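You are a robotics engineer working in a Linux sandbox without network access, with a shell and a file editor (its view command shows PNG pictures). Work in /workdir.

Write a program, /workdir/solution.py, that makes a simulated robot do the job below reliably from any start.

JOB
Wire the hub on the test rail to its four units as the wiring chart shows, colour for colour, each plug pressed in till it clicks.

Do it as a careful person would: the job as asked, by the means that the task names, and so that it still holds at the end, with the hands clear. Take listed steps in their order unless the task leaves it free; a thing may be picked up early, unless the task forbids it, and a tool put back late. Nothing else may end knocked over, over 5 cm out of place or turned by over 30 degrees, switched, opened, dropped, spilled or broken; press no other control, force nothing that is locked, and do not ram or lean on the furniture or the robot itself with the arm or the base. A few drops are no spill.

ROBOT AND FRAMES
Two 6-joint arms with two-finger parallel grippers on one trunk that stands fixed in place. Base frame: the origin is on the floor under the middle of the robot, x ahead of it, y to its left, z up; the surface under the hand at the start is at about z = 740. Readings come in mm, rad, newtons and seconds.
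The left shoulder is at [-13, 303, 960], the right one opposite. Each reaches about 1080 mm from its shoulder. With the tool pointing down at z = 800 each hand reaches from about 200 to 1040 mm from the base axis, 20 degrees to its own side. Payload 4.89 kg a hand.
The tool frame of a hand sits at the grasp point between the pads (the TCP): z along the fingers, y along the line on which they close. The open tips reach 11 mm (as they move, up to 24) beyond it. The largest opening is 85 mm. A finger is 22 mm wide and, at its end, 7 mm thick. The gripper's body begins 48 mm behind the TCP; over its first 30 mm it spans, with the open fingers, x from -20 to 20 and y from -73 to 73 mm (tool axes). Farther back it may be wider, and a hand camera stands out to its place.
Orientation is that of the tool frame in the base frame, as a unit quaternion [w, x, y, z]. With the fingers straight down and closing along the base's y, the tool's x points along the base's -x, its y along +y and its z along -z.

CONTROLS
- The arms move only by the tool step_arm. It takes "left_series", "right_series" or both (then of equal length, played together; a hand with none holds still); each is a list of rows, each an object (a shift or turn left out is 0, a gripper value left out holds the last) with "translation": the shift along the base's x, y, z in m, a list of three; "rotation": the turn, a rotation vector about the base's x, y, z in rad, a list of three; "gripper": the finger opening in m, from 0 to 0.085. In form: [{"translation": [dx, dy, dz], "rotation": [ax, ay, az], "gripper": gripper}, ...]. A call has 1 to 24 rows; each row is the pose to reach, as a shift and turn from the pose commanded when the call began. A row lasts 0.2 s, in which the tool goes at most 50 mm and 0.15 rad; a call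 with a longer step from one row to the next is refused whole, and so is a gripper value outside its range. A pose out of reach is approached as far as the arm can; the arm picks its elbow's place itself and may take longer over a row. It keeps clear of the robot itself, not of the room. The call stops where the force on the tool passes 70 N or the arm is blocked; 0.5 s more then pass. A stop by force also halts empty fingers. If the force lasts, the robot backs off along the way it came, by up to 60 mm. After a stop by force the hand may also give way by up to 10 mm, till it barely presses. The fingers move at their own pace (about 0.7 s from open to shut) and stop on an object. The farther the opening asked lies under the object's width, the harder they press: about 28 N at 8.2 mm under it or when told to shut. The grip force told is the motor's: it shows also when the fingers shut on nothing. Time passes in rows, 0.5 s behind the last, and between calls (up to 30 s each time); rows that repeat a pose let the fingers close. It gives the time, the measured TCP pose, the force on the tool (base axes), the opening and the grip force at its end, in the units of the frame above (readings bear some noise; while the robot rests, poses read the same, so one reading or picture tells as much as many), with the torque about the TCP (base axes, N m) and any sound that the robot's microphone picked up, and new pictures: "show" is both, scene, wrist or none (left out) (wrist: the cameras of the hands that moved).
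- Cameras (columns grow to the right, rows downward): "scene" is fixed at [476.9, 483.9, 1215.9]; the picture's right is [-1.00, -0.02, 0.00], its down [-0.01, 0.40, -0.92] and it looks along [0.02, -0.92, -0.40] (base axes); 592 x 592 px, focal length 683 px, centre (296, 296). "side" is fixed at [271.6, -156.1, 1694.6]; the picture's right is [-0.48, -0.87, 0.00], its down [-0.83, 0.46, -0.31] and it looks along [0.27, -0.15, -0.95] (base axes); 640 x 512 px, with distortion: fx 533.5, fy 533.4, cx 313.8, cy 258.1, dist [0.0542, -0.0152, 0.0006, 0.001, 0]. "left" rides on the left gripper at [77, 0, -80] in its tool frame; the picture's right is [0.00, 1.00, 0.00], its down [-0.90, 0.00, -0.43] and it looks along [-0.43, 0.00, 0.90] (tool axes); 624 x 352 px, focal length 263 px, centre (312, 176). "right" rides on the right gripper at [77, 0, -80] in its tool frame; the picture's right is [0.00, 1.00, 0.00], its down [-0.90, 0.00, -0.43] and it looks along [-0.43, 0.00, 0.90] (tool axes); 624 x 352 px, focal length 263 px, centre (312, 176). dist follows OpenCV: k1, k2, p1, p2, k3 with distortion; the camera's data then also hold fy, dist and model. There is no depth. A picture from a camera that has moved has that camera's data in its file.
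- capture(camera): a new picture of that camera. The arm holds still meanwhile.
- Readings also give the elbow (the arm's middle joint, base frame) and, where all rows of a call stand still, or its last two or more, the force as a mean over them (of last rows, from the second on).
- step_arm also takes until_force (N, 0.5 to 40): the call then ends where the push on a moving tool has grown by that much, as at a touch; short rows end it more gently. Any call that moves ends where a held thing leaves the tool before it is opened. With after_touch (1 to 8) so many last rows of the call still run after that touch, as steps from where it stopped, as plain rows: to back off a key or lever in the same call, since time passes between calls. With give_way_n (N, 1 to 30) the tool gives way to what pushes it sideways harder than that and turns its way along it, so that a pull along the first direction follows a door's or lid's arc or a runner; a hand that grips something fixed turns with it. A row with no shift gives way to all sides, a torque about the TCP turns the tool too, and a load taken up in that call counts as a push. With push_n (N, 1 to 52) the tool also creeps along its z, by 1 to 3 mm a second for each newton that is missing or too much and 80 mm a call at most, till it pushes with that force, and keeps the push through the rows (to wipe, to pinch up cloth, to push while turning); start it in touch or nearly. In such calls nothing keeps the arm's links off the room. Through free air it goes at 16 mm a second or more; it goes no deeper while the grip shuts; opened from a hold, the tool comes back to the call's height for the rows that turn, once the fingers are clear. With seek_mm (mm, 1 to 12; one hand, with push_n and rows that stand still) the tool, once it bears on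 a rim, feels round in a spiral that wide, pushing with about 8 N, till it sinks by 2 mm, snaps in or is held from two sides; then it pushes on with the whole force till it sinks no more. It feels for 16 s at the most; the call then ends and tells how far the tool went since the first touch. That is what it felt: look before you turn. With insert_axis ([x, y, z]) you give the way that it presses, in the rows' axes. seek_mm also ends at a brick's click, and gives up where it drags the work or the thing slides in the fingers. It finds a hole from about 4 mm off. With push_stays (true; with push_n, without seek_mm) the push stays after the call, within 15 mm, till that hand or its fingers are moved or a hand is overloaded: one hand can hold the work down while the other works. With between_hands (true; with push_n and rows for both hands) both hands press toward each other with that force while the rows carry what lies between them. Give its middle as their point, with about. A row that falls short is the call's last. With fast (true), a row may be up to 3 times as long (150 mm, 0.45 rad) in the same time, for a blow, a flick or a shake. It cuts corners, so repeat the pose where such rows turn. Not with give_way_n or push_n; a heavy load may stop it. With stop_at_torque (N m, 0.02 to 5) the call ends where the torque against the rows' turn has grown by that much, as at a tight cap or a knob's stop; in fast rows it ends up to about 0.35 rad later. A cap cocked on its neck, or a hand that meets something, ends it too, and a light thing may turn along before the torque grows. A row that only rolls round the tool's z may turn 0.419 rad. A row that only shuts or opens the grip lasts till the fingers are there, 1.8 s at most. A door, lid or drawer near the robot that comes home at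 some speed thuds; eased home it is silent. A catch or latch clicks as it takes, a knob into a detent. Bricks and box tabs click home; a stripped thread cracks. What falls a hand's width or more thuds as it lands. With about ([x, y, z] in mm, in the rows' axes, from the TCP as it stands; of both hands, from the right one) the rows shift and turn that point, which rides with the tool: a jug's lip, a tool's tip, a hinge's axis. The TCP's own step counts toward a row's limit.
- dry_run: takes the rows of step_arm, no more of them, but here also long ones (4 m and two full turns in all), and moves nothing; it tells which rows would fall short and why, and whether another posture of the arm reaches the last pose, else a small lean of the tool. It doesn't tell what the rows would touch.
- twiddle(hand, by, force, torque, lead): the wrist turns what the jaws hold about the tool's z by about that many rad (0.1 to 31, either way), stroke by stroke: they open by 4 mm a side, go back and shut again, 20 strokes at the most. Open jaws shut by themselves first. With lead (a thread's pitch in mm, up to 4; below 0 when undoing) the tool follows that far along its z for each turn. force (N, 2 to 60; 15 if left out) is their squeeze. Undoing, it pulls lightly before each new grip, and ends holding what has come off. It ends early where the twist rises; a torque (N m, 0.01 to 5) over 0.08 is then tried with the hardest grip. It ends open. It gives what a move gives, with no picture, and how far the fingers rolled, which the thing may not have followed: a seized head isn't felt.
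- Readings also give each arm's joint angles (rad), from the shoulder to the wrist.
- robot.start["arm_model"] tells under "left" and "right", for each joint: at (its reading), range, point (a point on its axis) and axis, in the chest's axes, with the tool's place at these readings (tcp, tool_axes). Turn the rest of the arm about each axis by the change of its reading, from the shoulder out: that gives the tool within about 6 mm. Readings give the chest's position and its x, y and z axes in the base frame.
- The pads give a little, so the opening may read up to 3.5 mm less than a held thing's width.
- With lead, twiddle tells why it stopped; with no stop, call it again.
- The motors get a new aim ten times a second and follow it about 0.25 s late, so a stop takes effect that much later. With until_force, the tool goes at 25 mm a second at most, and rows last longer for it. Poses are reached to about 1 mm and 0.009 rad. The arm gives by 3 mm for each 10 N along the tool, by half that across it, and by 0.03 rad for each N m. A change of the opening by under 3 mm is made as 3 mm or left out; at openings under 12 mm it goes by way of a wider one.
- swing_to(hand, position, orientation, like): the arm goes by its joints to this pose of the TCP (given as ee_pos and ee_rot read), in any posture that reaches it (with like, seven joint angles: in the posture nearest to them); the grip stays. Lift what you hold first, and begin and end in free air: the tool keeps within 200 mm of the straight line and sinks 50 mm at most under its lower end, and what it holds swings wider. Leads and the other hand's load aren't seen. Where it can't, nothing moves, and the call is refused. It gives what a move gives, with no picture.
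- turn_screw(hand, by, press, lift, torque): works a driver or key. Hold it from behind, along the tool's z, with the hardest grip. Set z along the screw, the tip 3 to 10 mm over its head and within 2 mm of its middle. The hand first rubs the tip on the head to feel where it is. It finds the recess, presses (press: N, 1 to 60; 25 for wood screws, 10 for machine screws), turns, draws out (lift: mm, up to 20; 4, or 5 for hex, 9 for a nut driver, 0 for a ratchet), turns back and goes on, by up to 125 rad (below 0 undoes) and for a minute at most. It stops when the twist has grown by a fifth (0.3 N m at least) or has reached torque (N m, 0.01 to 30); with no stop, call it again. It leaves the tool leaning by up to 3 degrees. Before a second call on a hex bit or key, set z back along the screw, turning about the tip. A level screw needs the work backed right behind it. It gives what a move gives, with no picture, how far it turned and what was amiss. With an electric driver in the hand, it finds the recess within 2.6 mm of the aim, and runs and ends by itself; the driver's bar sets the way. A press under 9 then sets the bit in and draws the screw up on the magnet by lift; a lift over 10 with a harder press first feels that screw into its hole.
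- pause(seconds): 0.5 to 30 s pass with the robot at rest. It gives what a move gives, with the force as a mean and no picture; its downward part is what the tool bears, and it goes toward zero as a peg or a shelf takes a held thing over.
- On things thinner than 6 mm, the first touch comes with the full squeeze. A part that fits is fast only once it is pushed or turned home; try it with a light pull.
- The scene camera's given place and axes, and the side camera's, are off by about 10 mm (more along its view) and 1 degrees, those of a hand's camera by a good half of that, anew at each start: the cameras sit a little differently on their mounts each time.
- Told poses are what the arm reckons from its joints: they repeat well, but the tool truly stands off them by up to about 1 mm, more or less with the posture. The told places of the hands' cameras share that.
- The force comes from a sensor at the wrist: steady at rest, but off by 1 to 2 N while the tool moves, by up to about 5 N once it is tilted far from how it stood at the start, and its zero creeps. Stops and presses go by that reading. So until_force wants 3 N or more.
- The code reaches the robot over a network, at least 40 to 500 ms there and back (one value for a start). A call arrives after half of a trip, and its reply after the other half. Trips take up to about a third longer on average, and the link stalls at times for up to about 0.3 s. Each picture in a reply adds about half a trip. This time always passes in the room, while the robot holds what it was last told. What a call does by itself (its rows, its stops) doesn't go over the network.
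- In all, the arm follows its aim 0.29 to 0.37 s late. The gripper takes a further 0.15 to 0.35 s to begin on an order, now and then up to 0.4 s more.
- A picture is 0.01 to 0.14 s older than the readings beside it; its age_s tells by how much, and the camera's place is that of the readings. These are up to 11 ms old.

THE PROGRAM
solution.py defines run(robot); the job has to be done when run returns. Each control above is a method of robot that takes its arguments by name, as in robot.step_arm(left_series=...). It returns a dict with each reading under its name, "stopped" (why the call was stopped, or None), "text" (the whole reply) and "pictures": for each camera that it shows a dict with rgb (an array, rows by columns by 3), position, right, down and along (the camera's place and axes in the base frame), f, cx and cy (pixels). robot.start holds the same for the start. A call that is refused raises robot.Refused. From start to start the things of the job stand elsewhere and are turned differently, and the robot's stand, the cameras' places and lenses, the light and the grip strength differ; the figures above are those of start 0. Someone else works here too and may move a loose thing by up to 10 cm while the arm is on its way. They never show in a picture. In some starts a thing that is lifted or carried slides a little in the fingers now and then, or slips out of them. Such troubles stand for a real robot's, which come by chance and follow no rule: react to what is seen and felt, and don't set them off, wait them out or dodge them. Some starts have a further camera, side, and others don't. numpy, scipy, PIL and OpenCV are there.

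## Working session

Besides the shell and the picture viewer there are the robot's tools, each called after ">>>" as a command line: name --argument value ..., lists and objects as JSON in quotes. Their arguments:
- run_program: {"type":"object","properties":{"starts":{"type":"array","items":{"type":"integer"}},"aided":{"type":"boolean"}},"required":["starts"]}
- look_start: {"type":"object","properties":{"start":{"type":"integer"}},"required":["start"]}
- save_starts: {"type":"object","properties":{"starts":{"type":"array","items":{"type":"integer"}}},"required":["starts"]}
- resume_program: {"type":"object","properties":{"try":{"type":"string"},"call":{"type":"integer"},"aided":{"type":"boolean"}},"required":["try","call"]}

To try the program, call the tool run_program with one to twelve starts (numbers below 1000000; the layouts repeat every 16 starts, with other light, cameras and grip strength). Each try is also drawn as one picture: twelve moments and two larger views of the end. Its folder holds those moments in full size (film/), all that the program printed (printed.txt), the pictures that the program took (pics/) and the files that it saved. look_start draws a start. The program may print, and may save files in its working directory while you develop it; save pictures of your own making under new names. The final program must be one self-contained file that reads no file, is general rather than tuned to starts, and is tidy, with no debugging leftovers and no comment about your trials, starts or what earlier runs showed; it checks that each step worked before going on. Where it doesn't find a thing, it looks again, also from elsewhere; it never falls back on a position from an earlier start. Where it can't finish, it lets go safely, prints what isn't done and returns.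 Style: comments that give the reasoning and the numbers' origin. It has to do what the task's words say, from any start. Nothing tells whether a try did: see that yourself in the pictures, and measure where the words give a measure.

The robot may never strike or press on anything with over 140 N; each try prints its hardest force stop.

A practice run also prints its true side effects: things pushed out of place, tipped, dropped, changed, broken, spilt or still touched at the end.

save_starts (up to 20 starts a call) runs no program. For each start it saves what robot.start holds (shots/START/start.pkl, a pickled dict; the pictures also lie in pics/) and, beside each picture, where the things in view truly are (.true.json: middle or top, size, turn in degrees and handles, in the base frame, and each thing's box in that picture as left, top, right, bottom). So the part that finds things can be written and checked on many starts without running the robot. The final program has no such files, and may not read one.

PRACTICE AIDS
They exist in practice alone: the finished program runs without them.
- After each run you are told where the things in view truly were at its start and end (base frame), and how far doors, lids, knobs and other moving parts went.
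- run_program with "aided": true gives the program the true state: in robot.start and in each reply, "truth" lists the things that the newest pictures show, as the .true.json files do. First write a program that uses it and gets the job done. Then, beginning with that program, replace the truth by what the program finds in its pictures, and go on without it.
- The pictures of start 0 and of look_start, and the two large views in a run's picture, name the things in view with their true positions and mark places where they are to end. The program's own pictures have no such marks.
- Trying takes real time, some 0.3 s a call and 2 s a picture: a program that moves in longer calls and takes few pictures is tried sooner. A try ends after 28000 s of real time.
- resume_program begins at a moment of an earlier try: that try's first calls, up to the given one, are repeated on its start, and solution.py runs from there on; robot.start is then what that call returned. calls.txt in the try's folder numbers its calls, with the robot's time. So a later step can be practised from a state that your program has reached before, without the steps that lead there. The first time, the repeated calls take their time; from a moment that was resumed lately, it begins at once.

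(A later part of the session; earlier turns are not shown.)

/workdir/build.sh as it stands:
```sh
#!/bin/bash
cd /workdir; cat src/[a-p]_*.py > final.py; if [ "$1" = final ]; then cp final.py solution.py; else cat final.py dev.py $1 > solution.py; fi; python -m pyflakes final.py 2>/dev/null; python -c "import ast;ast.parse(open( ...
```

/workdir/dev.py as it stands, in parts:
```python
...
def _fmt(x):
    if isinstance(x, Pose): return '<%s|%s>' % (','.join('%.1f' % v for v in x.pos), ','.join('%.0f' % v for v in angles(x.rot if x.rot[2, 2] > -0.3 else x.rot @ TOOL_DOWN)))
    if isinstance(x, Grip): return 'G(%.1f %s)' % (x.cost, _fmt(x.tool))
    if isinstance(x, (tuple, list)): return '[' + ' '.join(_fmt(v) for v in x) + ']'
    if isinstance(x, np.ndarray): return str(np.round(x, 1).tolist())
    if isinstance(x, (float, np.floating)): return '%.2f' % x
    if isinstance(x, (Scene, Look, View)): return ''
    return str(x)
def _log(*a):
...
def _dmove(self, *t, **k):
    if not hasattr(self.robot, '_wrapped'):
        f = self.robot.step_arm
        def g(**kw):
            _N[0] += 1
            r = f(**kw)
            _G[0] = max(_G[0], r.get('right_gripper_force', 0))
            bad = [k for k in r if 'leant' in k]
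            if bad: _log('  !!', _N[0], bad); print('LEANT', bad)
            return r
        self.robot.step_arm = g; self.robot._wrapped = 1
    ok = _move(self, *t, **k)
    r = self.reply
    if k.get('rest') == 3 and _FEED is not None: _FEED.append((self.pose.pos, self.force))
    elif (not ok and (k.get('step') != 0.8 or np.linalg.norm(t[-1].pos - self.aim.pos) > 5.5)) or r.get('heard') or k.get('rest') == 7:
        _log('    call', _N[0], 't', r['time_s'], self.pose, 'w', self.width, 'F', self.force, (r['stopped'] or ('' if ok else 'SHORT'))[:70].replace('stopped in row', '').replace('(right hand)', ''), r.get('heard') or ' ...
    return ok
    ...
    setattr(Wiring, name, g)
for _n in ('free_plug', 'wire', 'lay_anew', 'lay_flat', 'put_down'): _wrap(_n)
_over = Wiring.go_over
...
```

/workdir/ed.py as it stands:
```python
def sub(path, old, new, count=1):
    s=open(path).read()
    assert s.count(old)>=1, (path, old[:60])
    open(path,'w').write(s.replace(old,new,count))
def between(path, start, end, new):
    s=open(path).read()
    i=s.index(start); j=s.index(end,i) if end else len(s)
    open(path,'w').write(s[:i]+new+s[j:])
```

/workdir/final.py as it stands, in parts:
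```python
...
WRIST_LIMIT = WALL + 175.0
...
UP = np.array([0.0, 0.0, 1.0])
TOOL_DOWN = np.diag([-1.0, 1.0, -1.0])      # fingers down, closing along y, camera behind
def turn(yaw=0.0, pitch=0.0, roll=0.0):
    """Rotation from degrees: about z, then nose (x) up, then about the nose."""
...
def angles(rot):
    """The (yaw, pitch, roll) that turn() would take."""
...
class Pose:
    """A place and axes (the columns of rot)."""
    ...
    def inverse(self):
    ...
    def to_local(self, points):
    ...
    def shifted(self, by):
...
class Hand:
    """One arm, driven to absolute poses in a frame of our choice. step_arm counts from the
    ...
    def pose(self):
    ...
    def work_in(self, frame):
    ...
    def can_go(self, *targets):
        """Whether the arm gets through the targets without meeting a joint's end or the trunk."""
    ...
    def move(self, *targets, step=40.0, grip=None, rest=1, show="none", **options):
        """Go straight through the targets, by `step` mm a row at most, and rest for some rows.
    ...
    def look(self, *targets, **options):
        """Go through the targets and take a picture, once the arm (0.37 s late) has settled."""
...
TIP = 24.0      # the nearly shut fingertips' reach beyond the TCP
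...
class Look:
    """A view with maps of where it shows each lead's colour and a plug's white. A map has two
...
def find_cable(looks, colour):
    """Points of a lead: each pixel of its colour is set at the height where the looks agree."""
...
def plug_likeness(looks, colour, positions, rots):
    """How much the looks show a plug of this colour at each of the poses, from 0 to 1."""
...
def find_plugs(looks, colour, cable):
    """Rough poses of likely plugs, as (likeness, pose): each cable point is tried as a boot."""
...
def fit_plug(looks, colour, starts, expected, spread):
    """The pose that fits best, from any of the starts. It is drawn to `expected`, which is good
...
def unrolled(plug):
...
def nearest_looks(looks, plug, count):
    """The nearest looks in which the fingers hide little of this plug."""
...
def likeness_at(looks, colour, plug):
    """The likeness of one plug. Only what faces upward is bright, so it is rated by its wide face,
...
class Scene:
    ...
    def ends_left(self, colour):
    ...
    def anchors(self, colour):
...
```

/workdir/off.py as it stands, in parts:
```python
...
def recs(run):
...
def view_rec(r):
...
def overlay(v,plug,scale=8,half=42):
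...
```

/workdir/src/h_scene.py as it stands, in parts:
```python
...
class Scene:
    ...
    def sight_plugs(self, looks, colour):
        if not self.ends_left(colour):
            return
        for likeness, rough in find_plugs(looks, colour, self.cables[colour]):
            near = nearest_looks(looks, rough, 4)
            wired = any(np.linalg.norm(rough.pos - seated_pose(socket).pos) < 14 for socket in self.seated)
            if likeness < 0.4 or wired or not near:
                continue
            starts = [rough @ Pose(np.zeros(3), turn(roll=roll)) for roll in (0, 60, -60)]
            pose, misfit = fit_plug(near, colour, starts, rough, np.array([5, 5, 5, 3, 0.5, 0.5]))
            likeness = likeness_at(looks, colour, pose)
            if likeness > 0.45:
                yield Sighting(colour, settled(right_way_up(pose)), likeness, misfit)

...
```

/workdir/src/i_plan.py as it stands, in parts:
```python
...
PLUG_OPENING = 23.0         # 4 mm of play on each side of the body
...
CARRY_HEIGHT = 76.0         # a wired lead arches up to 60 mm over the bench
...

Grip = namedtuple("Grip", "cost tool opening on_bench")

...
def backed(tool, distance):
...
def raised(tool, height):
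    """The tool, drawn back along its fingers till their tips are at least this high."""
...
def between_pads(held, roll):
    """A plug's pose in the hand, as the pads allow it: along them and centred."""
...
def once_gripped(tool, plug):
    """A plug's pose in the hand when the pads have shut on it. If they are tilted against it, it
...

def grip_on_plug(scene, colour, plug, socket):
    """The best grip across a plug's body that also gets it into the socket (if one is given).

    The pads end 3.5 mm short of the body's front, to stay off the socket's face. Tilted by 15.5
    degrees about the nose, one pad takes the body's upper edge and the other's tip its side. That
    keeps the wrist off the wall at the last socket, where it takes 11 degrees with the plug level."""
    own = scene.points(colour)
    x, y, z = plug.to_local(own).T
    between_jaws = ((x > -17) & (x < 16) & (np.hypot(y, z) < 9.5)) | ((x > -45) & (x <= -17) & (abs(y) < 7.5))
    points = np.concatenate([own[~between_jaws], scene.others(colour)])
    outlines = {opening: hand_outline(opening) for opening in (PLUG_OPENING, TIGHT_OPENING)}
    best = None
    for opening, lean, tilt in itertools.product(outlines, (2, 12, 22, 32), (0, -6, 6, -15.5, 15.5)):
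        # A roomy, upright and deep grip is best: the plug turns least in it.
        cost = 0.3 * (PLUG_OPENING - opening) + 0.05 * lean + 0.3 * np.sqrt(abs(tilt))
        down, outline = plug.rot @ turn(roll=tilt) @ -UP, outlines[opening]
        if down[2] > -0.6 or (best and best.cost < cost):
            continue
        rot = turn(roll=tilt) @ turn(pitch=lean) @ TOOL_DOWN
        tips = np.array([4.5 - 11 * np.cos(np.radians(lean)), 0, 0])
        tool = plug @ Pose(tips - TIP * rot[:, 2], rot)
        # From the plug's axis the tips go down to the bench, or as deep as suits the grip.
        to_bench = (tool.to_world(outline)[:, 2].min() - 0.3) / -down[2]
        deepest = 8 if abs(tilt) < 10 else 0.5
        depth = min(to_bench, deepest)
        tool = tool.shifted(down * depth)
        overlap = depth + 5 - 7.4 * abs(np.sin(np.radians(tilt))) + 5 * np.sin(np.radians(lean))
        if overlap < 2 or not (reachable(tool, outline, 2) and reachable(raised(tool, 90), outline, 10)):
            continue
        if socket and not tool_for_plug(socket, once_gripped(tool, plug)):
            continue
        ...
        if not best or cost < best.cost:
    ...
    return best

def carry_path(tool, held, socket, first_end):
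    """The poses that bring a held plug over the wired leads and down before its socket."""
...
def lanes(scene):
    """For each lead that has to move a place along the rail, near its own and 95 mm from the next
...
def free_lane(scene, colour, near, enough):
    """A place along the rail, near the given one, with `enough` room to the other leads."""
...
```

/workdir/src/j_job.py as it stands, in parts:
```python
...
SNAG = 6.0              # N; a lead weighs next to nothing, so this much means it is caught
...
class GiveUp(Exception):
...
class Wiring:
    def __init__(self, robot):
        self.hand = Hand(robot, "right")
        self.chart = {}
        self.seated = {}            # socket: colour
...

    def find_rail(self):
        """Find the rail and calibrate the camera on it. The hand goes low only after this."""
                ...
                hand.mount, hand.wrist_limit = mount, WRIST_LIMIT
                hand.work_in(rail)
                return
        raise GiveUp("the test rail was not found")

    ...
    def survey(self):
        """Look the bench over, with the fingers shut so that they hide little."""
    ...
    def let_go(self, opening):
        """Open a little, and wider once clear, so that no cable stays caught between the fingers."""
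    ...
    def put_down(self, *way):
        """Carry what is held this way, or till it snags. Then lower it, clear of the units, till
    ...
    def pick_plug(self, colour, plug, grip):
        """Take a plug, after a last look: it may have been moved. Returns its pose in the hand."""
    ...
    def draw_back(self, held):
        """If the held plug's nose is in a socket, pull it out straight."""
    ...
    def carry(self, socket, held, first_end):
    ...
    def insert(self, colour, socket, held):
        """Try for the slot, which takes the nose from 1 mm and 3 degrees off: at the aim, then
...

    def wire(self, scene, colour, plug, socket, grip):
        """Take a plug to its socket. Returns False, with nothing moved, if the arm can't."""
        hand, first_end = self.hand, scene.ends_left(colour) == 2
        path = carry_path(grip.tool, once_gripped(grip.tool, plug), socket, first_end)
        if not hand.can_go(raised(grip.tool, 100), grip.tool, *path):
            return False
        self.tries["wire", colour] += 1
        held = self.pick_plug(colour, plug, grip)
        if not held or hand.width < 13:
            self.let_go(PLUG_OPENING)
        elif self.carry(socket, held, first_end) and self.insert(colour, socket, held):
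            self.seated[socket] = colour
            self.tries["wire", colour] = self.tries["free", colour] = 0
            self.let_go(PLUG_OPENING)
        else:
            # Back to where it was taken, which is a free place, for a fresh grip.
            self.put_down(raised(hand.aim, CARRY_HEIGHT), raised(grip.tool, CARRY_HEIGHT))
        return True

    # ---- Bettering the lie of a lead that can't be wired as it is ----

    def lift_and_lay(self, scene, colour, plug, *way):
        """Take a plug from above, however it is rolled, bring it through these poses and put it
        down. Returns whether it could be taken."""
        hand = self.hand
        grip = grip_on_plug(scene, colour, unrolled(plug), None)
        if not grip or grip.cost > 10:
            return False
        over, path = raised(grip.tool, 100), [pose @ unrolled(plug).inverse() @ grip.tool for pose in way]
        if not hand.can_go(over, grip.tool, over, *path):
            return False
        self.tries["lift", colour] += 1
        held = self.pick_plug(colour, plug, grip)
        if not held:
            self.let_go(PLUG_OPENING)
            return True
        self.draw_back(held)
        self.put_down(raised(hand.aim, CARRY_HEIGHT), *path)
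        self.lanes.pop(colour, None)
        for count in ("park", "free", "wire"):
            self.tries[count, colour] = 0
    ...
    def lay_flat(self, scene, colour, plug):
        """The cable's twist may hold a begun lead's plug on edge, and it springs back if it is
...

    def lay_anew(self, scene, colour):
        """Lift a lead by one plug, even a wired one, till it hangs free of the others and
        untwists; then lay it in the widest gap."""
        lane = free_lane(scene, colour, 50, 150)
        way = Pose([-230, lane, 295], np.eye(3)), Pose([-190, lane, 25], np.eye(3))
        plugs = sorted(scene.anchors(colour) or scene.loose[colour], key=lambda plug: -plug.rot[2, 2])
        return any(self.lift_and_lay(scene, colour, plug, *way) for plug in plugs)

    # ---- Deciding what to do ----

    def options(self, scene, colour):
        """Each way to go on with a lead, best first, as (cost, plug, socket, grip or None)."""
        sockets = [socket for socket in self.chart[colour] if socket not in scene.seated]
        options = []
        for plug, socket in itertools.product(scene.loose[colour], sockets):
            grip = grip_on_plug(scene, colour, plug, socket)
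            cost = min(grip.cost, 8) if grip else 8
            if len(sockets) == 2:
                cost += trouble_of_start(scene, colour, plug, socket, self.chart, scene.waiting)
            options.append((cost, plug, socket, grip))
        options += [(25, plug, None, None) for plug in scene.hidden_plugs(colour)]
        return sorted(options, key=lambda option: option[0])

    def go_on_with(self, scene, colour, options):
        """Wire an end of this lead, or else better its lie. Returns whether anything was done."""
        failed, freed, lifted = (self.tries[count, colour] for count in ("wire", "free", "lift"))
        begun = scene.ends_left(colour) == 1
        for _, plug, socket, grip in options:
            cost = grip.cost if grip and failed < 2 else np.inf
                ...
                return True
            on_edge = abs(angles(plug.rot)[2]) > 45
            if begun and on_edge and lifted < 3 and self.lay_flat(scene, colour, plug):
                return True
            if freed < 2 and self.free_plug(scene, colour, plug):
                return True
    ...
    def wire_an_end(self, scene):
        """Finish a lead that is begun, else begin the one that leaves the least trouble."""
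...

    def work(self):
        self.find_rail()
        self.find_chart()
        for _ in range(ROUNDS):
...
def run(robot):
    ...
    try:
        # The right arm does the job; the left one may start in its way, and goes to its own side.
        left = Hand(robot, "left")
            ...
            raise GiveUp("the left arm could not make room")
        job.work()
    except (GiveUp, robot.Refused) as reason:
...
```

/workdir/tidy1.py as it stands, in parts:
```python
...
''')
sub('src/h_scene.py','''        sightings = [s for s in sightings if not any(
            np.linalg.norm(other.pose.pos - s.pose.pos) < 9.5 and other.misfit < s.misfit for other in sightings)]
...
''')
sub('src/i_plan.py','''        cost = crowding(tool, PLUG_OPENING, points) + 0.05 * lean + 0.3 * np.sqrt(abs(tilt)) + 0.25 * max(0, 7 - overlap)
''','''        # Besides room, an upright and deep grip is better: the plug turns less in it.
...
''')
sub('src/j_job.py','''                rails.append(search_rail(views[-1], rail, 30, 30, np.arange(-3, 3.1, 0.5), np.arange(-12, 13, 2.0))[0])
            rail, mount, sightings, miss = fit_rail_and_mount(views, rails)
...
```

```bash
cd /workdir && cat ev.py | head -60; cat > t50.py <<'E'
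from off import *
import sys
R=recs('037_start166')
rows=[]
for first,guess in [(36,(-197.9,75.3,11)),(104,(-180.6,120.6,10)),(154,(-198.7,218.1,9.4))]:
    looks=[Look(view_rec(r)) for r in R[first:first+7]]
    rail=R[first][2]
    for r in R[first:first+7]:
        for t in r[6] or []:
            if t['name']=='blue lead plug' and np.linalg.norm(rail.to_local(t['centre'])-guess)<9: T=t
    print({k:T[k] for k in T if k not in('box','name')}, rail.to_local(T['centre']).round(1))
    cable=find_cable(looks,'blue')
    for lk,rough in find_plugs(looks,'blue',cable):
        if np.linalg.norm(rough.pos-guess)>12: continue
        near=nearest_looks(looks,rough,4)
        print('rough',lk,rough.pos.round(1),angles(rough.rot).round())
        res=[]
        for roll in (0,30,60,90,-60,-30):
            p,m=fit_plug(near,'blue',[rough@Pose(np.zeros(3),turn(roll=roll))],rough,np.array([5,5,5,3,.5,.5]))
            print(roll,p.pos.round(1),angles(p.rot).round(),'%.5f'%m); res.append(p)
        rows.append(np.hstack([overlay(l.view,res[k],scale=6,half=20) for k in (0,3) for l in near[:3]]))
cv2.imwrite('v/a.png',np.vstack(rows))
E
python t50.py | tail -40
```

```text
# ev.py TAG RUN... : perception against truth on all recorded surveys -> /tmp/ev_TAG.pkl
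from off import *
import sys,re,os
from multiprocessing import Pool
cv2.setNumThreads(1)
def surveys(run):
    L=open(f'runs/{run}/log.txt').read()
    return [int(x) for x in re.findall(r'SURVEY call \d+ looks (\d+)',L)]
def truths(R):
    T={}
    for r in R:
        for t in r[6] or []:
            if 'lead plug' in t['name']:
                c=t['name'].split()[0]; p=r[2].to_local(t['centre'])
                for k in [k for k in T if k[0]==c and np.linalg.norm(T[k][1]-p)<6]: del T[k]
                T[(c,tuple(t['centre']))]=(c,p,t['yaw']+90,t['foot_top_z'][1]-t['foot_top_z'][0])
    return list(T.values())
def seated_of(T):
    return {s:c for c,p,_,_ in T for s in SOCKETS if np.linalg.norm(p-seated_pose(s).pos)<2.8}
def scene_at(R,n,count=7):
    T=truths(R[n:n+7])
    return Scene([Look(view_rec(r)) for r in R[n:n+count]],seated_of(T)),T
def one(run):
    R=recs(run); out=[]
    for n in surveys(run):
        s,T=scene_at(R,n)
        out.append((run,n,T,seated_of(T),s.seated,{c:[(p.pos,angles(p.rot)) for p in s.loose[c]] for c in COLOURS}))
    return out
def report(tag,show=True):
    D=pickle.load(open(f'/tmp/ev_{tag}.pkl','rb')); C=Counter(); E=[]
    for run,n,T,st,seen,loose in D:
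        if st!=seen: C['seated wrong']+=1; print(run,n,'seated',set(st)^set(seen))
        free=[t for t in T if not any(np.linalg.norm(t[1]-seated_pose(s).pos)<2.8 for s in SOCKETS)]
        for c,p,yaw,tilt in free:
            m=[(np.linalg.norm(q-p),q,a) for q,a in loose[c]]; m=min(m,key=lambda x:x[0]) if m else None
            C['plugs']+=1
            if m is None or m[0]>8:
                C['missed']+=1
                if show: print(run,n,'missed',c,p.round(),round(yaw),round(tilt))
                continue
            t=np.ptp((PLUG_CORNERS[8:]@turn(*m[2]).T)[:,2]); tt=tilt
            E.append([*(m[1]-p),t-tt])
            if abs(t-tt)>3.5 or m[0]>4:
                C['bad']+=1
                if show: print(run,n,'bad',c,p.round(),round(yaw),round(tilt),m[1].round(),m[2].round())
        for c in COLOURS:
            for q,a in loose[c]:
                if not any(t[0]==c and np.linalg.norm(t[1]-q)<8 for t in T):
                    C['false']+=1
                    if show: print(run,n,'false',c,q.round(),a.round())
    print(C,np.median(E,0).round(2),np.percentile(np.abs(E),90,axis=0).round(2))
if __name__=='__main__':
    tag=sys.argv[1]
    runs=[os.path.basename(os.path.dirname(f)) for a in sys.argv[2:] for f in sorted(glob.glob(f'runs/{a}*/rec.pkl'))]
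    if runs:
        with Pool(2) as P: pickle.dump(sum(P.map(one,runs,1),[]),open(f'/tmp/ev_{tag}.pkl','wb'))
    report(tag,os.environ.get('SHOW'))
{'centre': [490.0, -197.0, 749.0], 'size': [15.0, 10.0, 30.0], 'yaw': 136.0, 'tilt': 95, 'foot_top_z': [739.0, 759.0]} [-196.5   73.7    9.2]
rough 0.6454566370193618 [-200.6   72.7   14.9] [30. 20.  0.]
0 [-197.9   75.3   11.6] [ 35.  10. -24.] 0.00981
30 [-196.6   72.6   16. ] [24. 24. 43.] 0.01115
60 [-198.2   74.4   15.8] [32. 23. 62.] 0.01146
90 [-196.9   73.2    9.5] [27.  5. 76.] 0.00532
-60 [-197.7   73.7   16.9] [ 29.  25. -56.] 0.01101
-30 [-197.1   73.1   15.7] [ 27.  21. -58.] 0.01069Traceback (most recent call last):
  File "/workdir/t50.py", line 21, in <module>
    rows.append(np.hstack([overlay(l.view,res[k],scale=6,half=20) for k in (0,3) for l in near[:3]]))
                           ~~~~~~~^^^^^^^^^^^^^^^^^^^^^^^^^^^^^^^
  File "/workdir/off.py", line 28, in overlay
    im=cv2.resize(np.uint8(v.rgb[y0:y0+2*half,x0:x0+2*half]),None,fx=scale,fy=scale,interpolation=cv2.INTER_CUBIC)
cv2.error: OpenCV(4.12.0) /io/opencv/modules/imgproc/src/resize.cpp:4208: error: (-215:Assertion failed) !ssize.empty() in function 'resize'
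```

View /workdir/v/a.png

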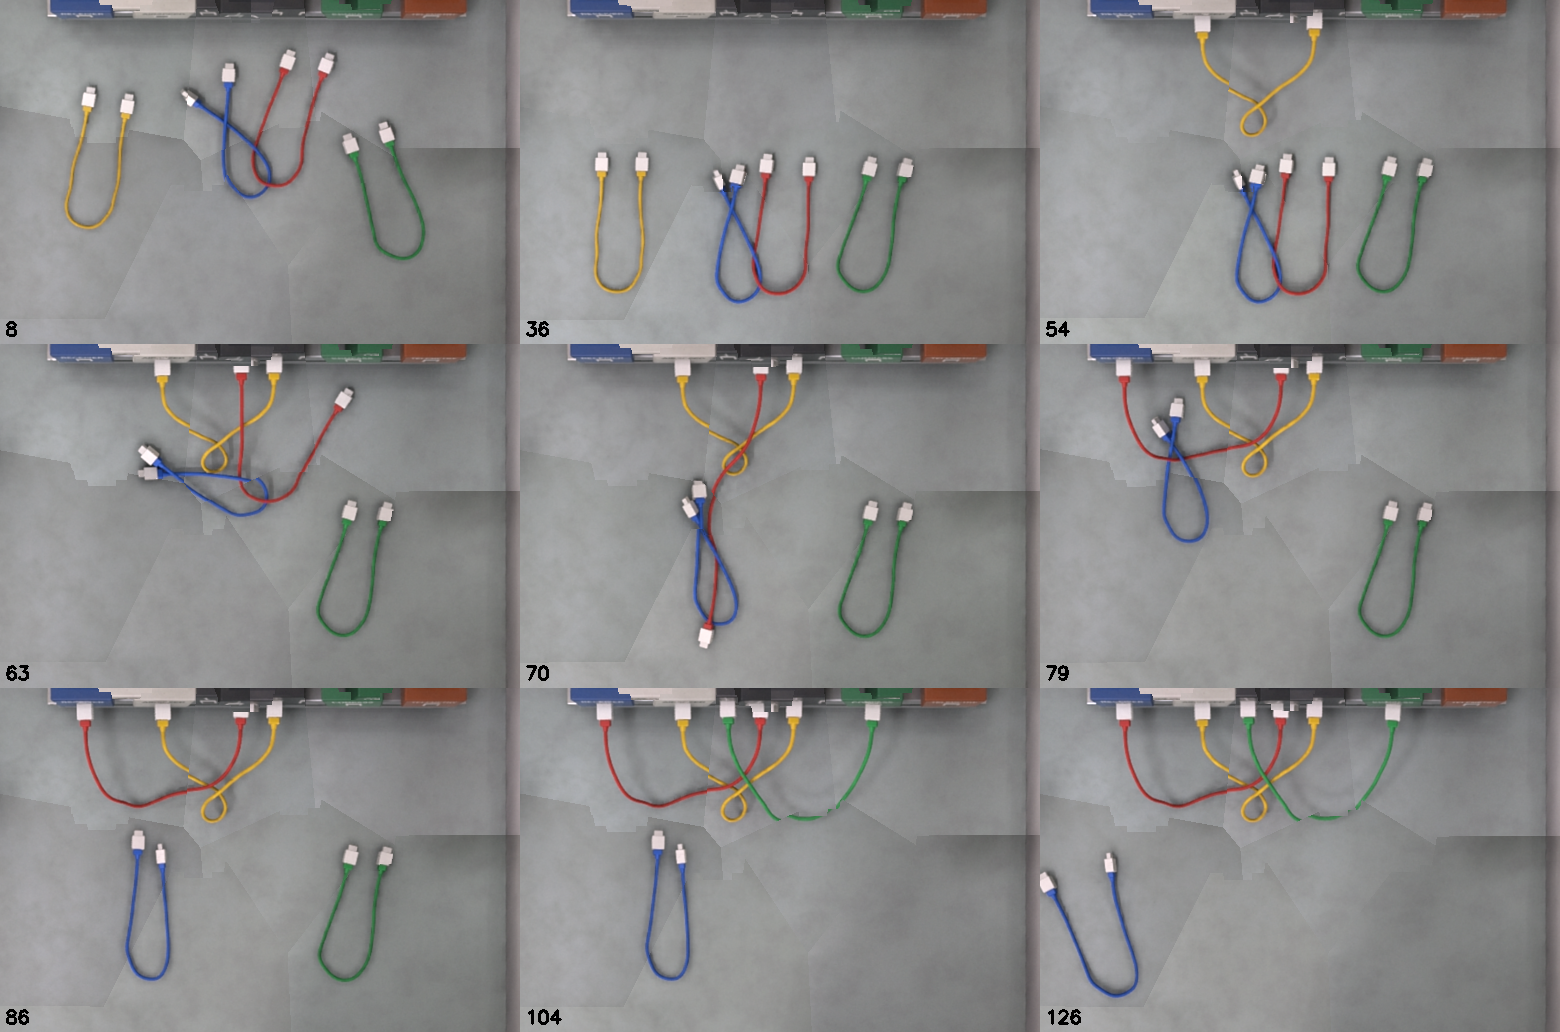

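```bash
cd /workdir && (time python ev.py base 037) 2>&1 | tail -5 && python - <<'E'
from ed import sub
sub('src/h_scene.py','''            starts = [rough @ Pose(np.zeros(3), turn(roll=roll)) for roll in (0, 60, -60)]
''','''            # The rough pose goes by the bright top, so a rolled plug's middle is 3 mm lower.
            lower = Pose(rough.pos - 3 * UP, turn(*angles(rough.rot) * [1, 0.5, 1]))
            starts = [rough] + [lower @ Pose(np.zeros(3), turn(roll=roll)) for roll in (45, 90, -45)]
''')
E
(time python ev.py new 037) 2>&1 | tail -5
```

```text
Counter({'plugs': 575, 'bad': 42, 'missed': 18, 'false': 5}) [-0.06  0.19  0.41 -0.  ] [0.86 1.29 2.   2.55]

real	4m28.134s
user	8m20.125s
sys	0m1.476s
Still running in the background as job /tmp/bash_jobs.1000/f40dfa659deb (pid 1980).
```

```bash
cd /workdir && cat /tmp/bash_jobs.1000/f40dfa659deb/stdout | tail -6; SHOW=1 python ev.py new | tail -50 | cut -c1-140
```

```text
sys	0m1.476s
Counter({'plugs': 575, 'bad': 34, 'missed': 15, 'false': 4}) [-0.05  0.18  0.39 -0.  ] [0.83 1.23 1.87 2.43]

real	5m28.780s
user	10m14.058s
sys	0m1.690s
037_start134 74 bad blue [-168.   37.    9.] 199 18 [-169.   41.    8.] [29. -3. 77.]
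037_start134 88 missed red [-160.  161.   12.] -3 30
037_start134 88 bad blue [-63.  27.  57.] 256 28 [-62.  28.  56.] [51. 21. 52.]
037_start134 88 false red [-11.  18.  45.] [ -0. -34.   3.]
037_start134 95 missed red [-161.  162.   12.] 6 30
037_start134 95 bad blue [-66.  28.  59.] 262 29 [-66.  29.  58.] [52. 22. 56.]
037_start134 95 false red [-14.  18.  44.] [  0. -51.  -0.]
037_start134 102 missed red [-161.  164.   11.] -10 29
037_start134 102 false red [-173.  167.   13.] [119. -12. -89.]
037_start134 115 bad red [-204.  163.   10.] -87 26 [-204.  164.   11.] [ -1. -22.  89.]
037_start134 124 missed red [-185.   35.    9.] 169 17
037_start134 124 bad red [-204.  163.   10.] -85 26 [-204.  164.   11.] [ -0. -23.  89.]
037_start134 133 bad red [-204.  163.   10.] -85 26 [-204.  164.   11.] [ -1. -23.  89.]
037_start134 140 bad red [-204.  166.   11.] -72 28 [-203.  167.   11.] [ -8. -24.  78.]
037_start134 147 bad red [-202.  170.   12.] -76 29 [-202.  172.   12.] [-34. -27.  63.]
037_start134 147 bad blue [-143.  175.    5.] 28 10 [-143.  177.    8.] [ 28.   4. -42.]
037_start134 163 missed blue [-132.  151.    9.] 227 21
037_start134 163 false blue [-167.  175.    7.] [159.  -3.  10.]
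037_start134 171 bad red [-143.   81.   11.] 38 27 [-142.   82.   11.] [-31. -23. -81.]
037_start134 171 bad blue [-155.  176.    9.] -59 22 [-155.  177.    9.] [ 44. -12. -87.]
037_start134 179 missed red [-127.   75.   13.] 81 33
037_start134 192 missed red [-143.   77.   14.] 76 34
037_start134 205 bad red [-157.   65.   13.] 78 31 [-157.   66.   13.] [-87. -42.  22.]
037_start134 263 bad blue [-106. -283.   12.] 191 29 [-106. -281.   12.] [-122.  -28.   65.]
037_start134 270 bad blue [-137. -185.   11.] 118 27 [-137. -184.   12.] [-151.  -29.  -89.]
037_start134 314 missed blue [-190.  234.    9.] 0 18
037_start134 327 missed blue [-216.  318.    9.] 52 18
037_start150 104 bad red [-266.   19.    7.] 229 23 [-266.   19.    9.] [-125.  -20.   19.]
037_start150 119 bad blue [-130.  154.    7.] 110 22 [-129.  154.   10.] [104. -13. -22.]
037_start150 153 bad blue [-96. 136.   6.] 255 15 [-97. 138.  10.] [ 70.   8. -79.]
037_start150 166 bad blue [-88. 133.   6.] 23 18 [-88. 137.   8.] [ 12.  -0. -70.]
037_start150 180 bad blue [-118.  109.   32.] -73 25 [-118.  109.   34.] [  7.  17. -88.]
037_start150 180 missed blue [-120.  108.    9.] 198 27
037_start150 193 bad blue [-121.  106.   25.] 227 27 [-121.  108.   26.] [13.  4. 80.]
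037_start150 193 bad blue [-118.   93.    8.] 174 27 [-117.   94.   13.] [-12. -16. -84.]
037_start150 221 missed red [-18. 199.   9.] 10 30
037_start150 234 bad red [-181.  153.    6.] 32 21 [-181.  153.    8.] [ 32. -23.  -0.]
037_start150 242 bad red [-182.  153.    6.] 32 21 [-181.  153.    8.] [ 32. -22.   1.]
037_start150 259 bad red [-182.  153.    6.] 32 21 [-181.  153.    8.] [ 32. -22.  -0.]
037_start150 275 bad blue [-202.  156.    7.] 234 23 [-202.  157.   10.] [-12. -13. -84.]
037_start150 290 bad red [-171. -106.    9.] -10 28 [-171. -106.   12.] [  5. -30.  32.]
037_start150 303 bad red [-171. -106.    9.] -10 28 [-171. -106.   12.] [  5. -30.  32.]
037_start150 318 bad red [-235.  -12.    6.] 32 21 [-235.  -12.    8.] [ 31. -24.  -1.]
037_start150 318 bad blue [-254.  -59.   10.] 150 29 [-254.  -58.   12.] [-79. -26. -68.]
037_start150 325 bad red [-217.  -49.    7.] 22 25 [-217.  -48.   10.] [ 32. -18.  22.]
037_start150 325 bad blue [-218.  -94.    8.] 167 25 [-217.  -93.   10.] [-73. -17. -79.]
037_start150 334 bad red [-214.  -46.    8.] 17 26 [-214.  -46.   10.] [ 24. -27.  19.]
037_start166 118 bad blue [-146.  178.    5.] -1 10 [-146.  177.    9.] [  1. -10. -52.]
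037_start166 126 missed blue [-215.  312.    5.] 28 10
Counter({'plugs': 575, 'bad': 34, 'missed': 15, 'false': 4}) [-0.05  0.18  0.39 -0.  ] [0.83 1.23 1.87 2.43]
```

```bash
cd /workdir && python - <<'E'
from ed import sub, between
# ---- planning ----
sub('src/i_plan.py','''def grip_on_plug(scene, colour, plug, socket):
''','''def grip_on_plug(scene, colour, plug, socket, leans=(2, 12, 22, 32), tilts=(0, -6, 6, -15.5, 15.5)):
''')
sub('src/i_plan.py','''itertools.product(outlines, (2, 12, 22, 32), (0, -6, 6, -15.5, 15.5)):''','''itertools.product(outlines, leans, tilts):''')
sub('src/i_plan.py','''0.05 * lean + 0.3 * np.sqrt''','''0.05 * abs(lean) + 0.3 * np.sqrt''')
sub('src/i_plan.py','''+ 5 * np.sin(np.radians(lean))
''','''+ 5 * abs(np.sin(np.radians(lean)))
''')
sub('src/i_plan.py','''def carry_path(''','''def grip_on_edge(scene, colour, plug):
    """The best grip on the wide faces of a plug that stands on edge, or None. Pads that are up to
    25 degrees off turn it square. The tool leans over the nose, so that its camera leaves the
    left hand 30 mm of room at the cable."""
    yaw, pitch, roll = angles(plug.rot)
    square = roll - np.copysign(90, roll)
    grips = [grip_on_plug(scene, colour, Pose(plug.pos, turn(yaw, pitch, near)), None, [-35], [0])
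             for near in (0, -12, 12, -24, 24) if abs(near - square) < 25]
    best = min(filter(None, grips), key=lambda grip: grip.cost, default=None)
    return best and best._replace(on_edge=True)


def handover_place(anchors):
    """Where both hands reach a plug, with its lead in an easy bow from a wired end (if any)."""
    y = anchors[0].pos[1] if anchors else -100
    return Pose([-90, y + 140 if y < 40 else max(y - 140, -65), 100], np.eye(3))


def carry_path(''')
sub('src/i_plan.py','''Grip = namedtuple("Grip", "cost tool opening on_bench")''','''Grip = namedtuple("Grip", "cost tool opening on_bench on_edge", defaults=[False])''')
# ---- job ----
sub('src/j_job.py','''        self.hand = Hand(robot, "right")
''','''        self.hand, self.left = Hand(robot, "right"), Hand(robot, "left")
''')
sub('src/j_job.py','''    def find_rail(self):''','''    def rest_left_hand(self):
        """The left hand waits on its own side, high over the other work there."""
        rests = [self.left.frame.inverse() @ Pose([420, y, 1120], TOOL_DOWN) for y in (330, 400)]
        if not any(self.left.move(rest) for rest in rests):
            raise GiveUp("the left arm could not make room")

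    def find_rail(self):''')
sub('src/j_job.py','''                hand.work_in(rail)
''','''                hand.work_in(rail)
                self.left.work_in(rail)
''')
between('src/j_job.py','''    def wire(self, scene''','''    # ---- Bettering''','''    def wire(self, scene, colour, plug, socket, grip):
        """Take a plug to its socket. Returns False, with nothing moved, if the arm can't."""
        hand, first_end = self.hand, scene.ends_left(colour) == 2
        held, place = once_gripped(grip.tool, plug), handover_place(scene.anchors(colour))
        if grip.on_edge:
            path = [place @ between_pads(held, 0).inverse()]
        else:
            path = carry_path(grip.tool, held, socket, first_end)
        if not hand.can_go(raised(grip.tool, 100), grip.tool, *path):
            return False
        self.tries["wire", colour] += 1
        held = self.pick_plug(colour, plug, grip)
        if not held or (hand.width < 13) != grip.on_edge:       # the body is 15 mm by 10
            self.let_go(PLUG_OPENING)
            return True
        if grip.on_edge:
            held = self.regrip(scene, colour, socket, between_pads(held, 0), place)
        if held and self.carry(socket, held, first_end) and self.insert(colour, socket, held):
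            self.seated[socket] = colour
            self.tries["wire", colour] = self.tries["free", colour] = 0
            self.let_go(PLUG_OPENING)
        else:
            # Back to where it was taken, which is a free place, for a fresh grip.
            self.put_down(raised(hand.aim, CARRY_HEIGHT), raised(grip.tool, CARRY_HEIGHT))
        return True

    # ---- Turning a plug that the cable's twist holds on edge: tipped over, it would spring back ----

    def regrip(self, scene, colour, socket, held, place):
        """The left hand holds the cable while the right one changes from the plug's wide faces to
        its narrow sides. Returns the plug's new pose in the hand, or None."""
        hand, left = self.hand, self.left
        lifted = hand.aim.shifted(CARRY_HEIGHT * UP)
        if not hand.move(lifted, place @ held.inverse(), step=10, until_force=SNAG):
            return None
        # From behind, 40 mm from the plug's middle, with the tips 12 mm past the cable.
        rot = turn(pitch=45) @ TOOL_DOWN
        pinch = place @ Pose([-40, 0, 0] + (12 - TIP) * rot[:, 2], rot)
        held = None
        if (left.move(backed(pinch, 100), grip=PLUG_OPENING, rest=0)
                and left.move(pinch, step=10, until_force=SNAG)
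                and left.move(grip=0, rest=7) and 1 < left.width < 7):
            hand.move(grip=PLUG_OPENING, rest=5)
            hand.move(backed(hand.aim, 130), step=15, rest=0)
            # 75 of the 90 degrees are enough. The left forearm sinks with them, so it goes higher.
            turned = Pose(place.pos + 40 * UP, turn(roll=-75))
            if left.move(turned @ place.inverse() @ pinch, until_force=SNAG):
                held = self.take_over(scene, colour, socket, Pose(turned.pos, turn(roll=15)))
            if not held:
                hand.move(grip=PLUG_OPENING, rest=5)
                hand.move(backed(hand.aim, 100), step=15, rest=0)
                low = pinch.shifted([-50, 0, -55])
                left.move(pinch, low, step=10, until_force=SNAG)
        left.move(grip=PLUG_OPENING, rest=5)
        left.move(backed(left.aim, 60), backed(left.aim, 60).shifted(120 * UP), step=15, rest=0)
        self.rest_left_hand()
        return held

    def take_over(self, scene, colour, socket, expected):
        """Take the plug that the left hand holds out. Let go, it has swung in line with the cable."""
        hand = self.hand
        over = [Pose(expected.pos + 90 * UP, turn(yaw, pitch) @ TOOL_DOWN)
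                for yaw, pitch in ((0, -30), (35, 0), (-35, 0))]
        looks = [Look(hand.look(pose)) for pose in over]
        pads = Pose([-30, 0, 0], np.eye(3))
        poses = [expected @ pads @ Pose(shift, turn(yaw, pitch)) @ pads.inverse()
                 for yaw in range(-40, 41, 8) for pitch in (-10, 0, 10)
                 for shift in itertools.product((-4, 0, 4), repeat=3)]
        likeness = plug_likeness(looks, colour, np.array([pose.pos for pose in poses]),
                                 np.array([pose.rot for pose in poses]))
        rough = poses[likeness.argmax()]
        plug = fit_plug(looks, colour, [rough], rough, np.array([5, 5, 5, 0.15, 0.3, 0.3]))[0]
        grip = grip_on_plug(scene, colour, plug, socket, leans=[2])
        if not grip or likeness_at(looks, colour, plug) < 0.4:
            return None
        hand.move(backed(grip.tool, 70), rest=0)
        held = self.pick_plug(colour, plug, grip)
        return held if hand.width > 13 else None

''')
between('src/j_job.py','''    def lift_and_lay(''','''    # ---- Deciding''','''    def lay_anew(self, scene, colour):
        """Lift a lead by one plug, even a wired one, till it hangs free of the others and
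        untwists; then lay it in the widest gap. Returns whether a plug could be taken."""
        hand, lane = self.hand, free_lane(scene, colour, 50, 150)
        way = Pose([-230, lane, 295], np.eye(3)), Pose([-190, lane, 25], np.eye(3))
        for plug in sorted(scene.anchors(colour) or scene.loose[colour], key=lambda plug: -plug.rot[2, 2]):
            grip = grip_on_plug(scene, colour, unrolled(plug), None)
            if not grip or grip.cost > 10:
                continue
            over, path = raised(grip.tool, 100), [pose @ unrolled(plug).inverse() @ grip.tool for pose in way]
            if not hand.can_go(over, grip.tool, over, *path):
                continue
            self.tries["lift", colour] += 1
            held = self.pick_plug(colour, plug, grip)
            if not held:
                self.let_go(PLUG_OPENING)
                return True
            self.draw_back(held)
            self.put_down(raised(hand.aim, CARRY_HEIGHT), *path)
            self.lanes.pop(colour, None)
            for count in ("park", "free", "wire"):
                self.tries[count, colour] = 0
            return True
        return False

''')
sub('src/j_job.py','''            grip = grip_on_plug(scene, colour, plug, socket)
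            cost = min''','''            grips = grip_on_plug(scene, colour, plug, socket), grip_on_edge(scene, colour, plug)
            grip = min(filter(None, grips), key=lambda grip: grip.cost, default=None)
            cost = min''')
sub('src/j_job.py','''        begun = scene.ends_left(colour) == 1
''','')
sub('src/j_job.py','''            on_edge = abs(angles(plug.rot)[2]) > 45
            if begun and on_edge and lifted < 3 and self.lay_flat(scene, colour, plug):
                return True
''','')
sub('src/j_job.py','''    def work(self):
''','''    def work(self):
        self.rest_left_hand()
''')
between('src/j_job.py','''        # The right arm does the job; the left one may''','''        job.work()''','')
sub('dev.py',"'lay_anew', 'lay_flat', 'put_down'","'lay_anew', 'regrip', 'take_over', 'put_down'")
sub('dev.py',"_log('    call', _N[0], 't',","_log('    call' + (' L' if self.side == 'left' else ''), _N[0], 't',")
sub('dev.py',"'G(%.1f %s)' % (x.cost, _fmt(x.tool))","'G(%.1f %s%s)' % (x.cost, _fmt(x.tool), ' EDGE' * x.on_edge)")
E
cat > xs.py <<'E'

def setup(robot, rail, mount, seated):
    job = Wiring(robot); H = job.hand
    H.work_in(Pose(rail, np.eye(3))); job.left.work_in(Pose(rail, np.eye(3))); H.wrist_limit = WRIST_LIMIT; H.mount = np.array(mount) * [1, 1, 1, 1e-3, 1e-3, 1e-3]
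    job.chart = {'red': ['RECEIVER', 'HUB 2'], 'yellow': ['AIRSPEED', 'HUB 3'], 'green': ['HUB 1', 'COMPASS'], 'blue': ['HUB 4', 'TELEMETRY']}
    job.seated = seated; job.lanes = {}
    return job
E
cat xs.py > x11.py; cat >> x11.py <<'E'
_tk = Wiring.take_over
def _tk2(self, *a):
    self.hand.robot.capture(camera='scene'); self.hand.robot.capture(camera='left')
    out = _tk(self, *a)
    self.hand.robot.capture(camera='scene'); self.hand.robot.capture(camera='left')
    return out
Wiring.take_over = _tk2
def _run(robot):
    job = setup(robot, [686.6,-270.6,739.8], [-2.6, -1.0, -3.4, 2.9, 1.4, 1.7], {'RECEIVER':'red','HUB 2':'red','AIRSPEED':'yellow','HUB 3':'yellow','HUB 1':'green','COMPASS':'green'})
    for _ in range(4):
        scene = job.survey()
        if len(job.seated) == 8: break
        job.wire_an_end(scene)
E
./build.sh x11.py; tail -12 src/j_job.py; sed -n 325,340p runs/037_start166/calls.txt
```

```text
                if self.tries["idle"] > 3:
                    break
        raise GiveUp("no way was found to go on")


def run(robot):
    job = Wiring(robot)
    try:
        job.work()
    except (GiveUp, robot.Refused) as reason:
        job.put_down()
        print("Not done:", reason, "- still empty:", ", ".join(s for s in SOCKETS if s not in job.seated))
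325 775.5 s step_arm
326 777.1 s step_arm
327 778.7 s step_arm
328 780.9 s step_arm
329 782.4 s step_arm
330 783.8 s step_arm
331 784.8 s step_arm
332 786.5 s step_arm
333 788.6 s step_arm
334 790.6 s step_arm
335 792.9 s step_arm
336 795.0 s step_arm
337 797.0 s step_arm
338 798.9 s step_arm
339 801.5 s dry_run
340 803.7 s step_arm
```

>>> resume_program --try "037_start166" --call 338 --aided true

```text
start 166: the program ran to its end; ended at 1121 s after 145 calls; force stops 0; side effects: none; picture: runs/038_start166/film.png
truly, at the start (base frame, mm): red signal lead middle [549.0, -304.0, 744.0]; red lead plug middle [640.0, -308.0, 745.0], turned -110.0 degrees; red lead plug middle [636.0, -357.0, 745.0], turned -111.0 degrees; yellow signal lead middle [497.0, -68.0, 743.0]; yellow lead plug middle [594.0, -61.0, 745.0], turned -100.0 degrees; yellow lead plug middle [585.0, -108.0, 745.0], turned -100.0 degrees; green signal lead middle [455.0, -440.0, 743.0]; green lead plug middle [535.0, -387.0, 745.0], turned -71.0 degrees; green lead plug middle [551.0, -432.0, 745.0], turned -71.0 degrees; blue signal lead middle [532.0, -246.0, 746.0]; blue lead plug middle [623.0, -235.0, 746.0], turned -93.0 degrees; blue lead plug middle [595.0, -187.0, 749.0], turned 172.0 degrees; tail servo middle [587.0, 78.0, 762.0], turned 0.0 degrees; tail servo middle [587.0, 130.0, 762.0], turned 0.0 degrees; servo arm middle [487.0, 181.0, 759.0], turned -90.0 degrees; thumb nut middle [487.0, 235.0, 764.0], turned -90.0 degrees
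truly, at the end (base frame, mm): red signal lead middle [605.0, -152.0, 772.0]; red lead plug middle [679.0, -252.0, 794.0], turned -92.0 degrees; red lead plug middle [679.0, -65.0, 794.0], turned -89.0 degrees; yellow signal lead middle [607.0, -218.0, 778.0]; yellow lead plug middle [679.0, -287.0, 794.0], turned -92.0 degrees; yellow lead plug middle [679.0, -145.0, 794.0], turned -89.0 degrees; green signal lead middle [595.0, -305.0, 782.0]; green lead plug middle [679.0, -219.0, 794.0], turned -89.0 degrees; green lead plug middle [679.0, -394.0, 794.0], turned -94.0 degrees; blue signal lead middle [560.0, -480.0, 768.0]; blue lead plug middle [524.0, -366.0, 749.0], turned 2.0 degrees; blue lead plug middle [679.0, -475.0, 794.0], turned 91.0 degrees; wiring chart middle [852.0, -311.0, 873.0], turned -93.0 degrees; servo arm middle [487.0, 289.0, 759.0], turned -90.0 degrees; thumb nut middle [487.0, 235.0, 764.0], turned -90.0 degrees; peg strip middle [487.0, 235.0, 749.0], turned -90.0 degrees
```

```bash
cd /workdir && cut -c1-220 runs/038_start166/log.txt; ls runs/038_start166/pics | grep -v json | grep -v right
```

```text
SURVEY call 8 looks 0 t 814.40 cpu 2 seated 6  
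   [b [<-164.1,148.7,5.0|-2,-0,0> <-181.0,120.6,9.5|7,5,70>]]
 >free_plug 8  blue <-181.0,120.6,9.5|7,5,70>
 >drag 9 G(0.6 <-221.6,115.5,26.3|7,-15,0>)
    call 15 t 830.30 <-221.4,114.9,26.3|7,-15,0> w 2.90 F [0.1, -0.0, 0.0]  
SURVEY call 28 looks 7 t 855.10 cpu 3 seated 6  
   [b [<-165.3,146.9,5.0|4,-0,0> <-183.6,95.2,9.5|3,5,67>]]
 >wire 28  blue <-183.6,95.2,9.5|3,5,67> TELEMETRY G(1.8 <-175.8,95.5,26.6|3,-30,0> EDGE)
    call 37 t 874.10 <-176.4,95.0,26.5|2,-30,-0> w 9.90 F [0.5, -0.0, 0.5]  
  =pick_plug 37 <-2.7,1.8,18.5|-0,35,-64>
 >regrip 37  blue TELEMETRY <-2.7,0.0,18.5|0,35,0> <-90.0,40.0,100.0|0,-0,0>
    call L 41 t 894.10 <-138.6,40.2,108.3|1,45,-0> w 2.90 F [-1.1, -1.9, -2.0]  
 >take_over 44  blue TELEMETRY <-90.0,40.0,140.0|0,-0,15>
    call 55 t 922.90 <-99.5,45.4,161.1|9,6,-13> w 15.70 F [0.4, 0.5, -0.0]  
  =pick_plug 55 <-6.3,0.3,23.0|0,-5,-8>
 <take_over <-6.3,0.3,23.0|0,-5,-8>
 <regrip <-6.3,0.3,23.0|0,-5,-8>
  =carry 58 False
 >put_down 58 <-99.8,45.7,161.7|9,6,-13> <-135.1,97.3,96.8|3,-30,0>
    call 61 t 943.00 <-134.6,97.4,34.4|2,-30,-0> w 15.70 F [0.7, -0.2, 0.9]  8 : the force on the tool changed by as muc 
SURVEY call 72 looks 19 t 964.40 cpu 3 seated 6  
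   [b [<-131.7,123.9,5.0|16,-0,0> <-138.0,85.1,9.3|19,6,68>]]
 >wire 72  blue <-138.0,85.1,9.3|19,6,68> TELEMETRY G(1.8 <-132.5,91.3,29.9|11,-28,-14> EDGE)
    call 80 t 982.00 <-133.0,90.4,28.2|11,-28,-13> w 9.90 F [0.1, 0.3, 1.0]  
  =pick_plug 80 <-4.4,1.9,20.6|-180,-34,-104>
 >regrip 80  blue TELEMETRY <-4.4,0.0,20.6|0,34,0> <-90.0,40.0,100.0|0,-0,0>
    call L 84 t 1000.40 <-138.2,40.1,108.7|-0,45,-0> w 2.90 F [-1.2, -1.6, -2.4]  
 >take_over 87  blue TELEMETRY <-90.0,40.0,140.0|0,-0,15>
    call 98 t 1029.00 <-99.1,39.6,163.5|3,3,2> w 15.70 F [0.2, -0.4, -0.0]  
  =pick_plug 98 <-6.8,0.5,23.6|-0,-2,-14>
 <take_over <-6.8,0.5,23.6|-0,-2,-14>
 <regrip <-6.8,0.5,23.6|-0,-2,-14>
  =carry 103 True
  =line_up 104 [<-6.1,0.4,23.3|0,-3,-14> <-15.4,-199.6,76.6|1,3,-14>]
  =press 114 CLICK -7.8:2 -7.0:3 -6.5:6 -6.1:10 -4.9:10 -4.0:12 -0.6:8 yz [0.1, 0.8] [0.8, -0.2] w 15.70
SURVEY call 125 looks 32 t 1092.10 cpu 2 seated 7  
   [b [<-96.7,-73.8,9.1|65,-1,-64>]]
 >free_plug 125  blue <-96.7,-73.8,9.1|65,-1,-64>
 >drag 126 G(1.2 <-119.5,-129.4,26.3|67,-15,0>)
    call 132 t 1109.70 <-119.6,-129.7,26.3|67,-15,-0> w 2.90 F [0.3, 0.1, 0.2]  
END real 175.62 MB 254 grip [36.60]
436_scene.png
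437_left.png
449_scene.png
450_left.png
484_scene.png
485_left.png
497_scene.png
498_left.png
```

```bash
cd /workdir && python - <<'E'
import cv2,numpy as np,glob
d='runs/038_start166/pics/'
fs=sorted(glob.glob(d+'*_right.png'))
sel=[f for f in fs if 485<int(f.split('/')[-1][:3])<497]
print(sel)
a=[cv2.imread(d+f) for f in ('484_scene.png','497_scene.png')]
b=[cv2.imread(d+f) for f in ('485_left.png','498_left.png')]+[cv2.imread(f) for f in sel[:4]]
top=np.hstack([cv2.resize(x,(624,624)) for x in a])
cv2.imwrite('v/a.png',np.vstack([top]+[np.hstack(b[i:i+2]) for i in (0,2,4)]))
E
```

```text
['runs/038_start166/pics/486_right.png', 'runs/038_start166/pics/487_right.png', 'runs/038_start166/pics/488_right.png', 'runs/038_start166/pics/492_right.png']
```

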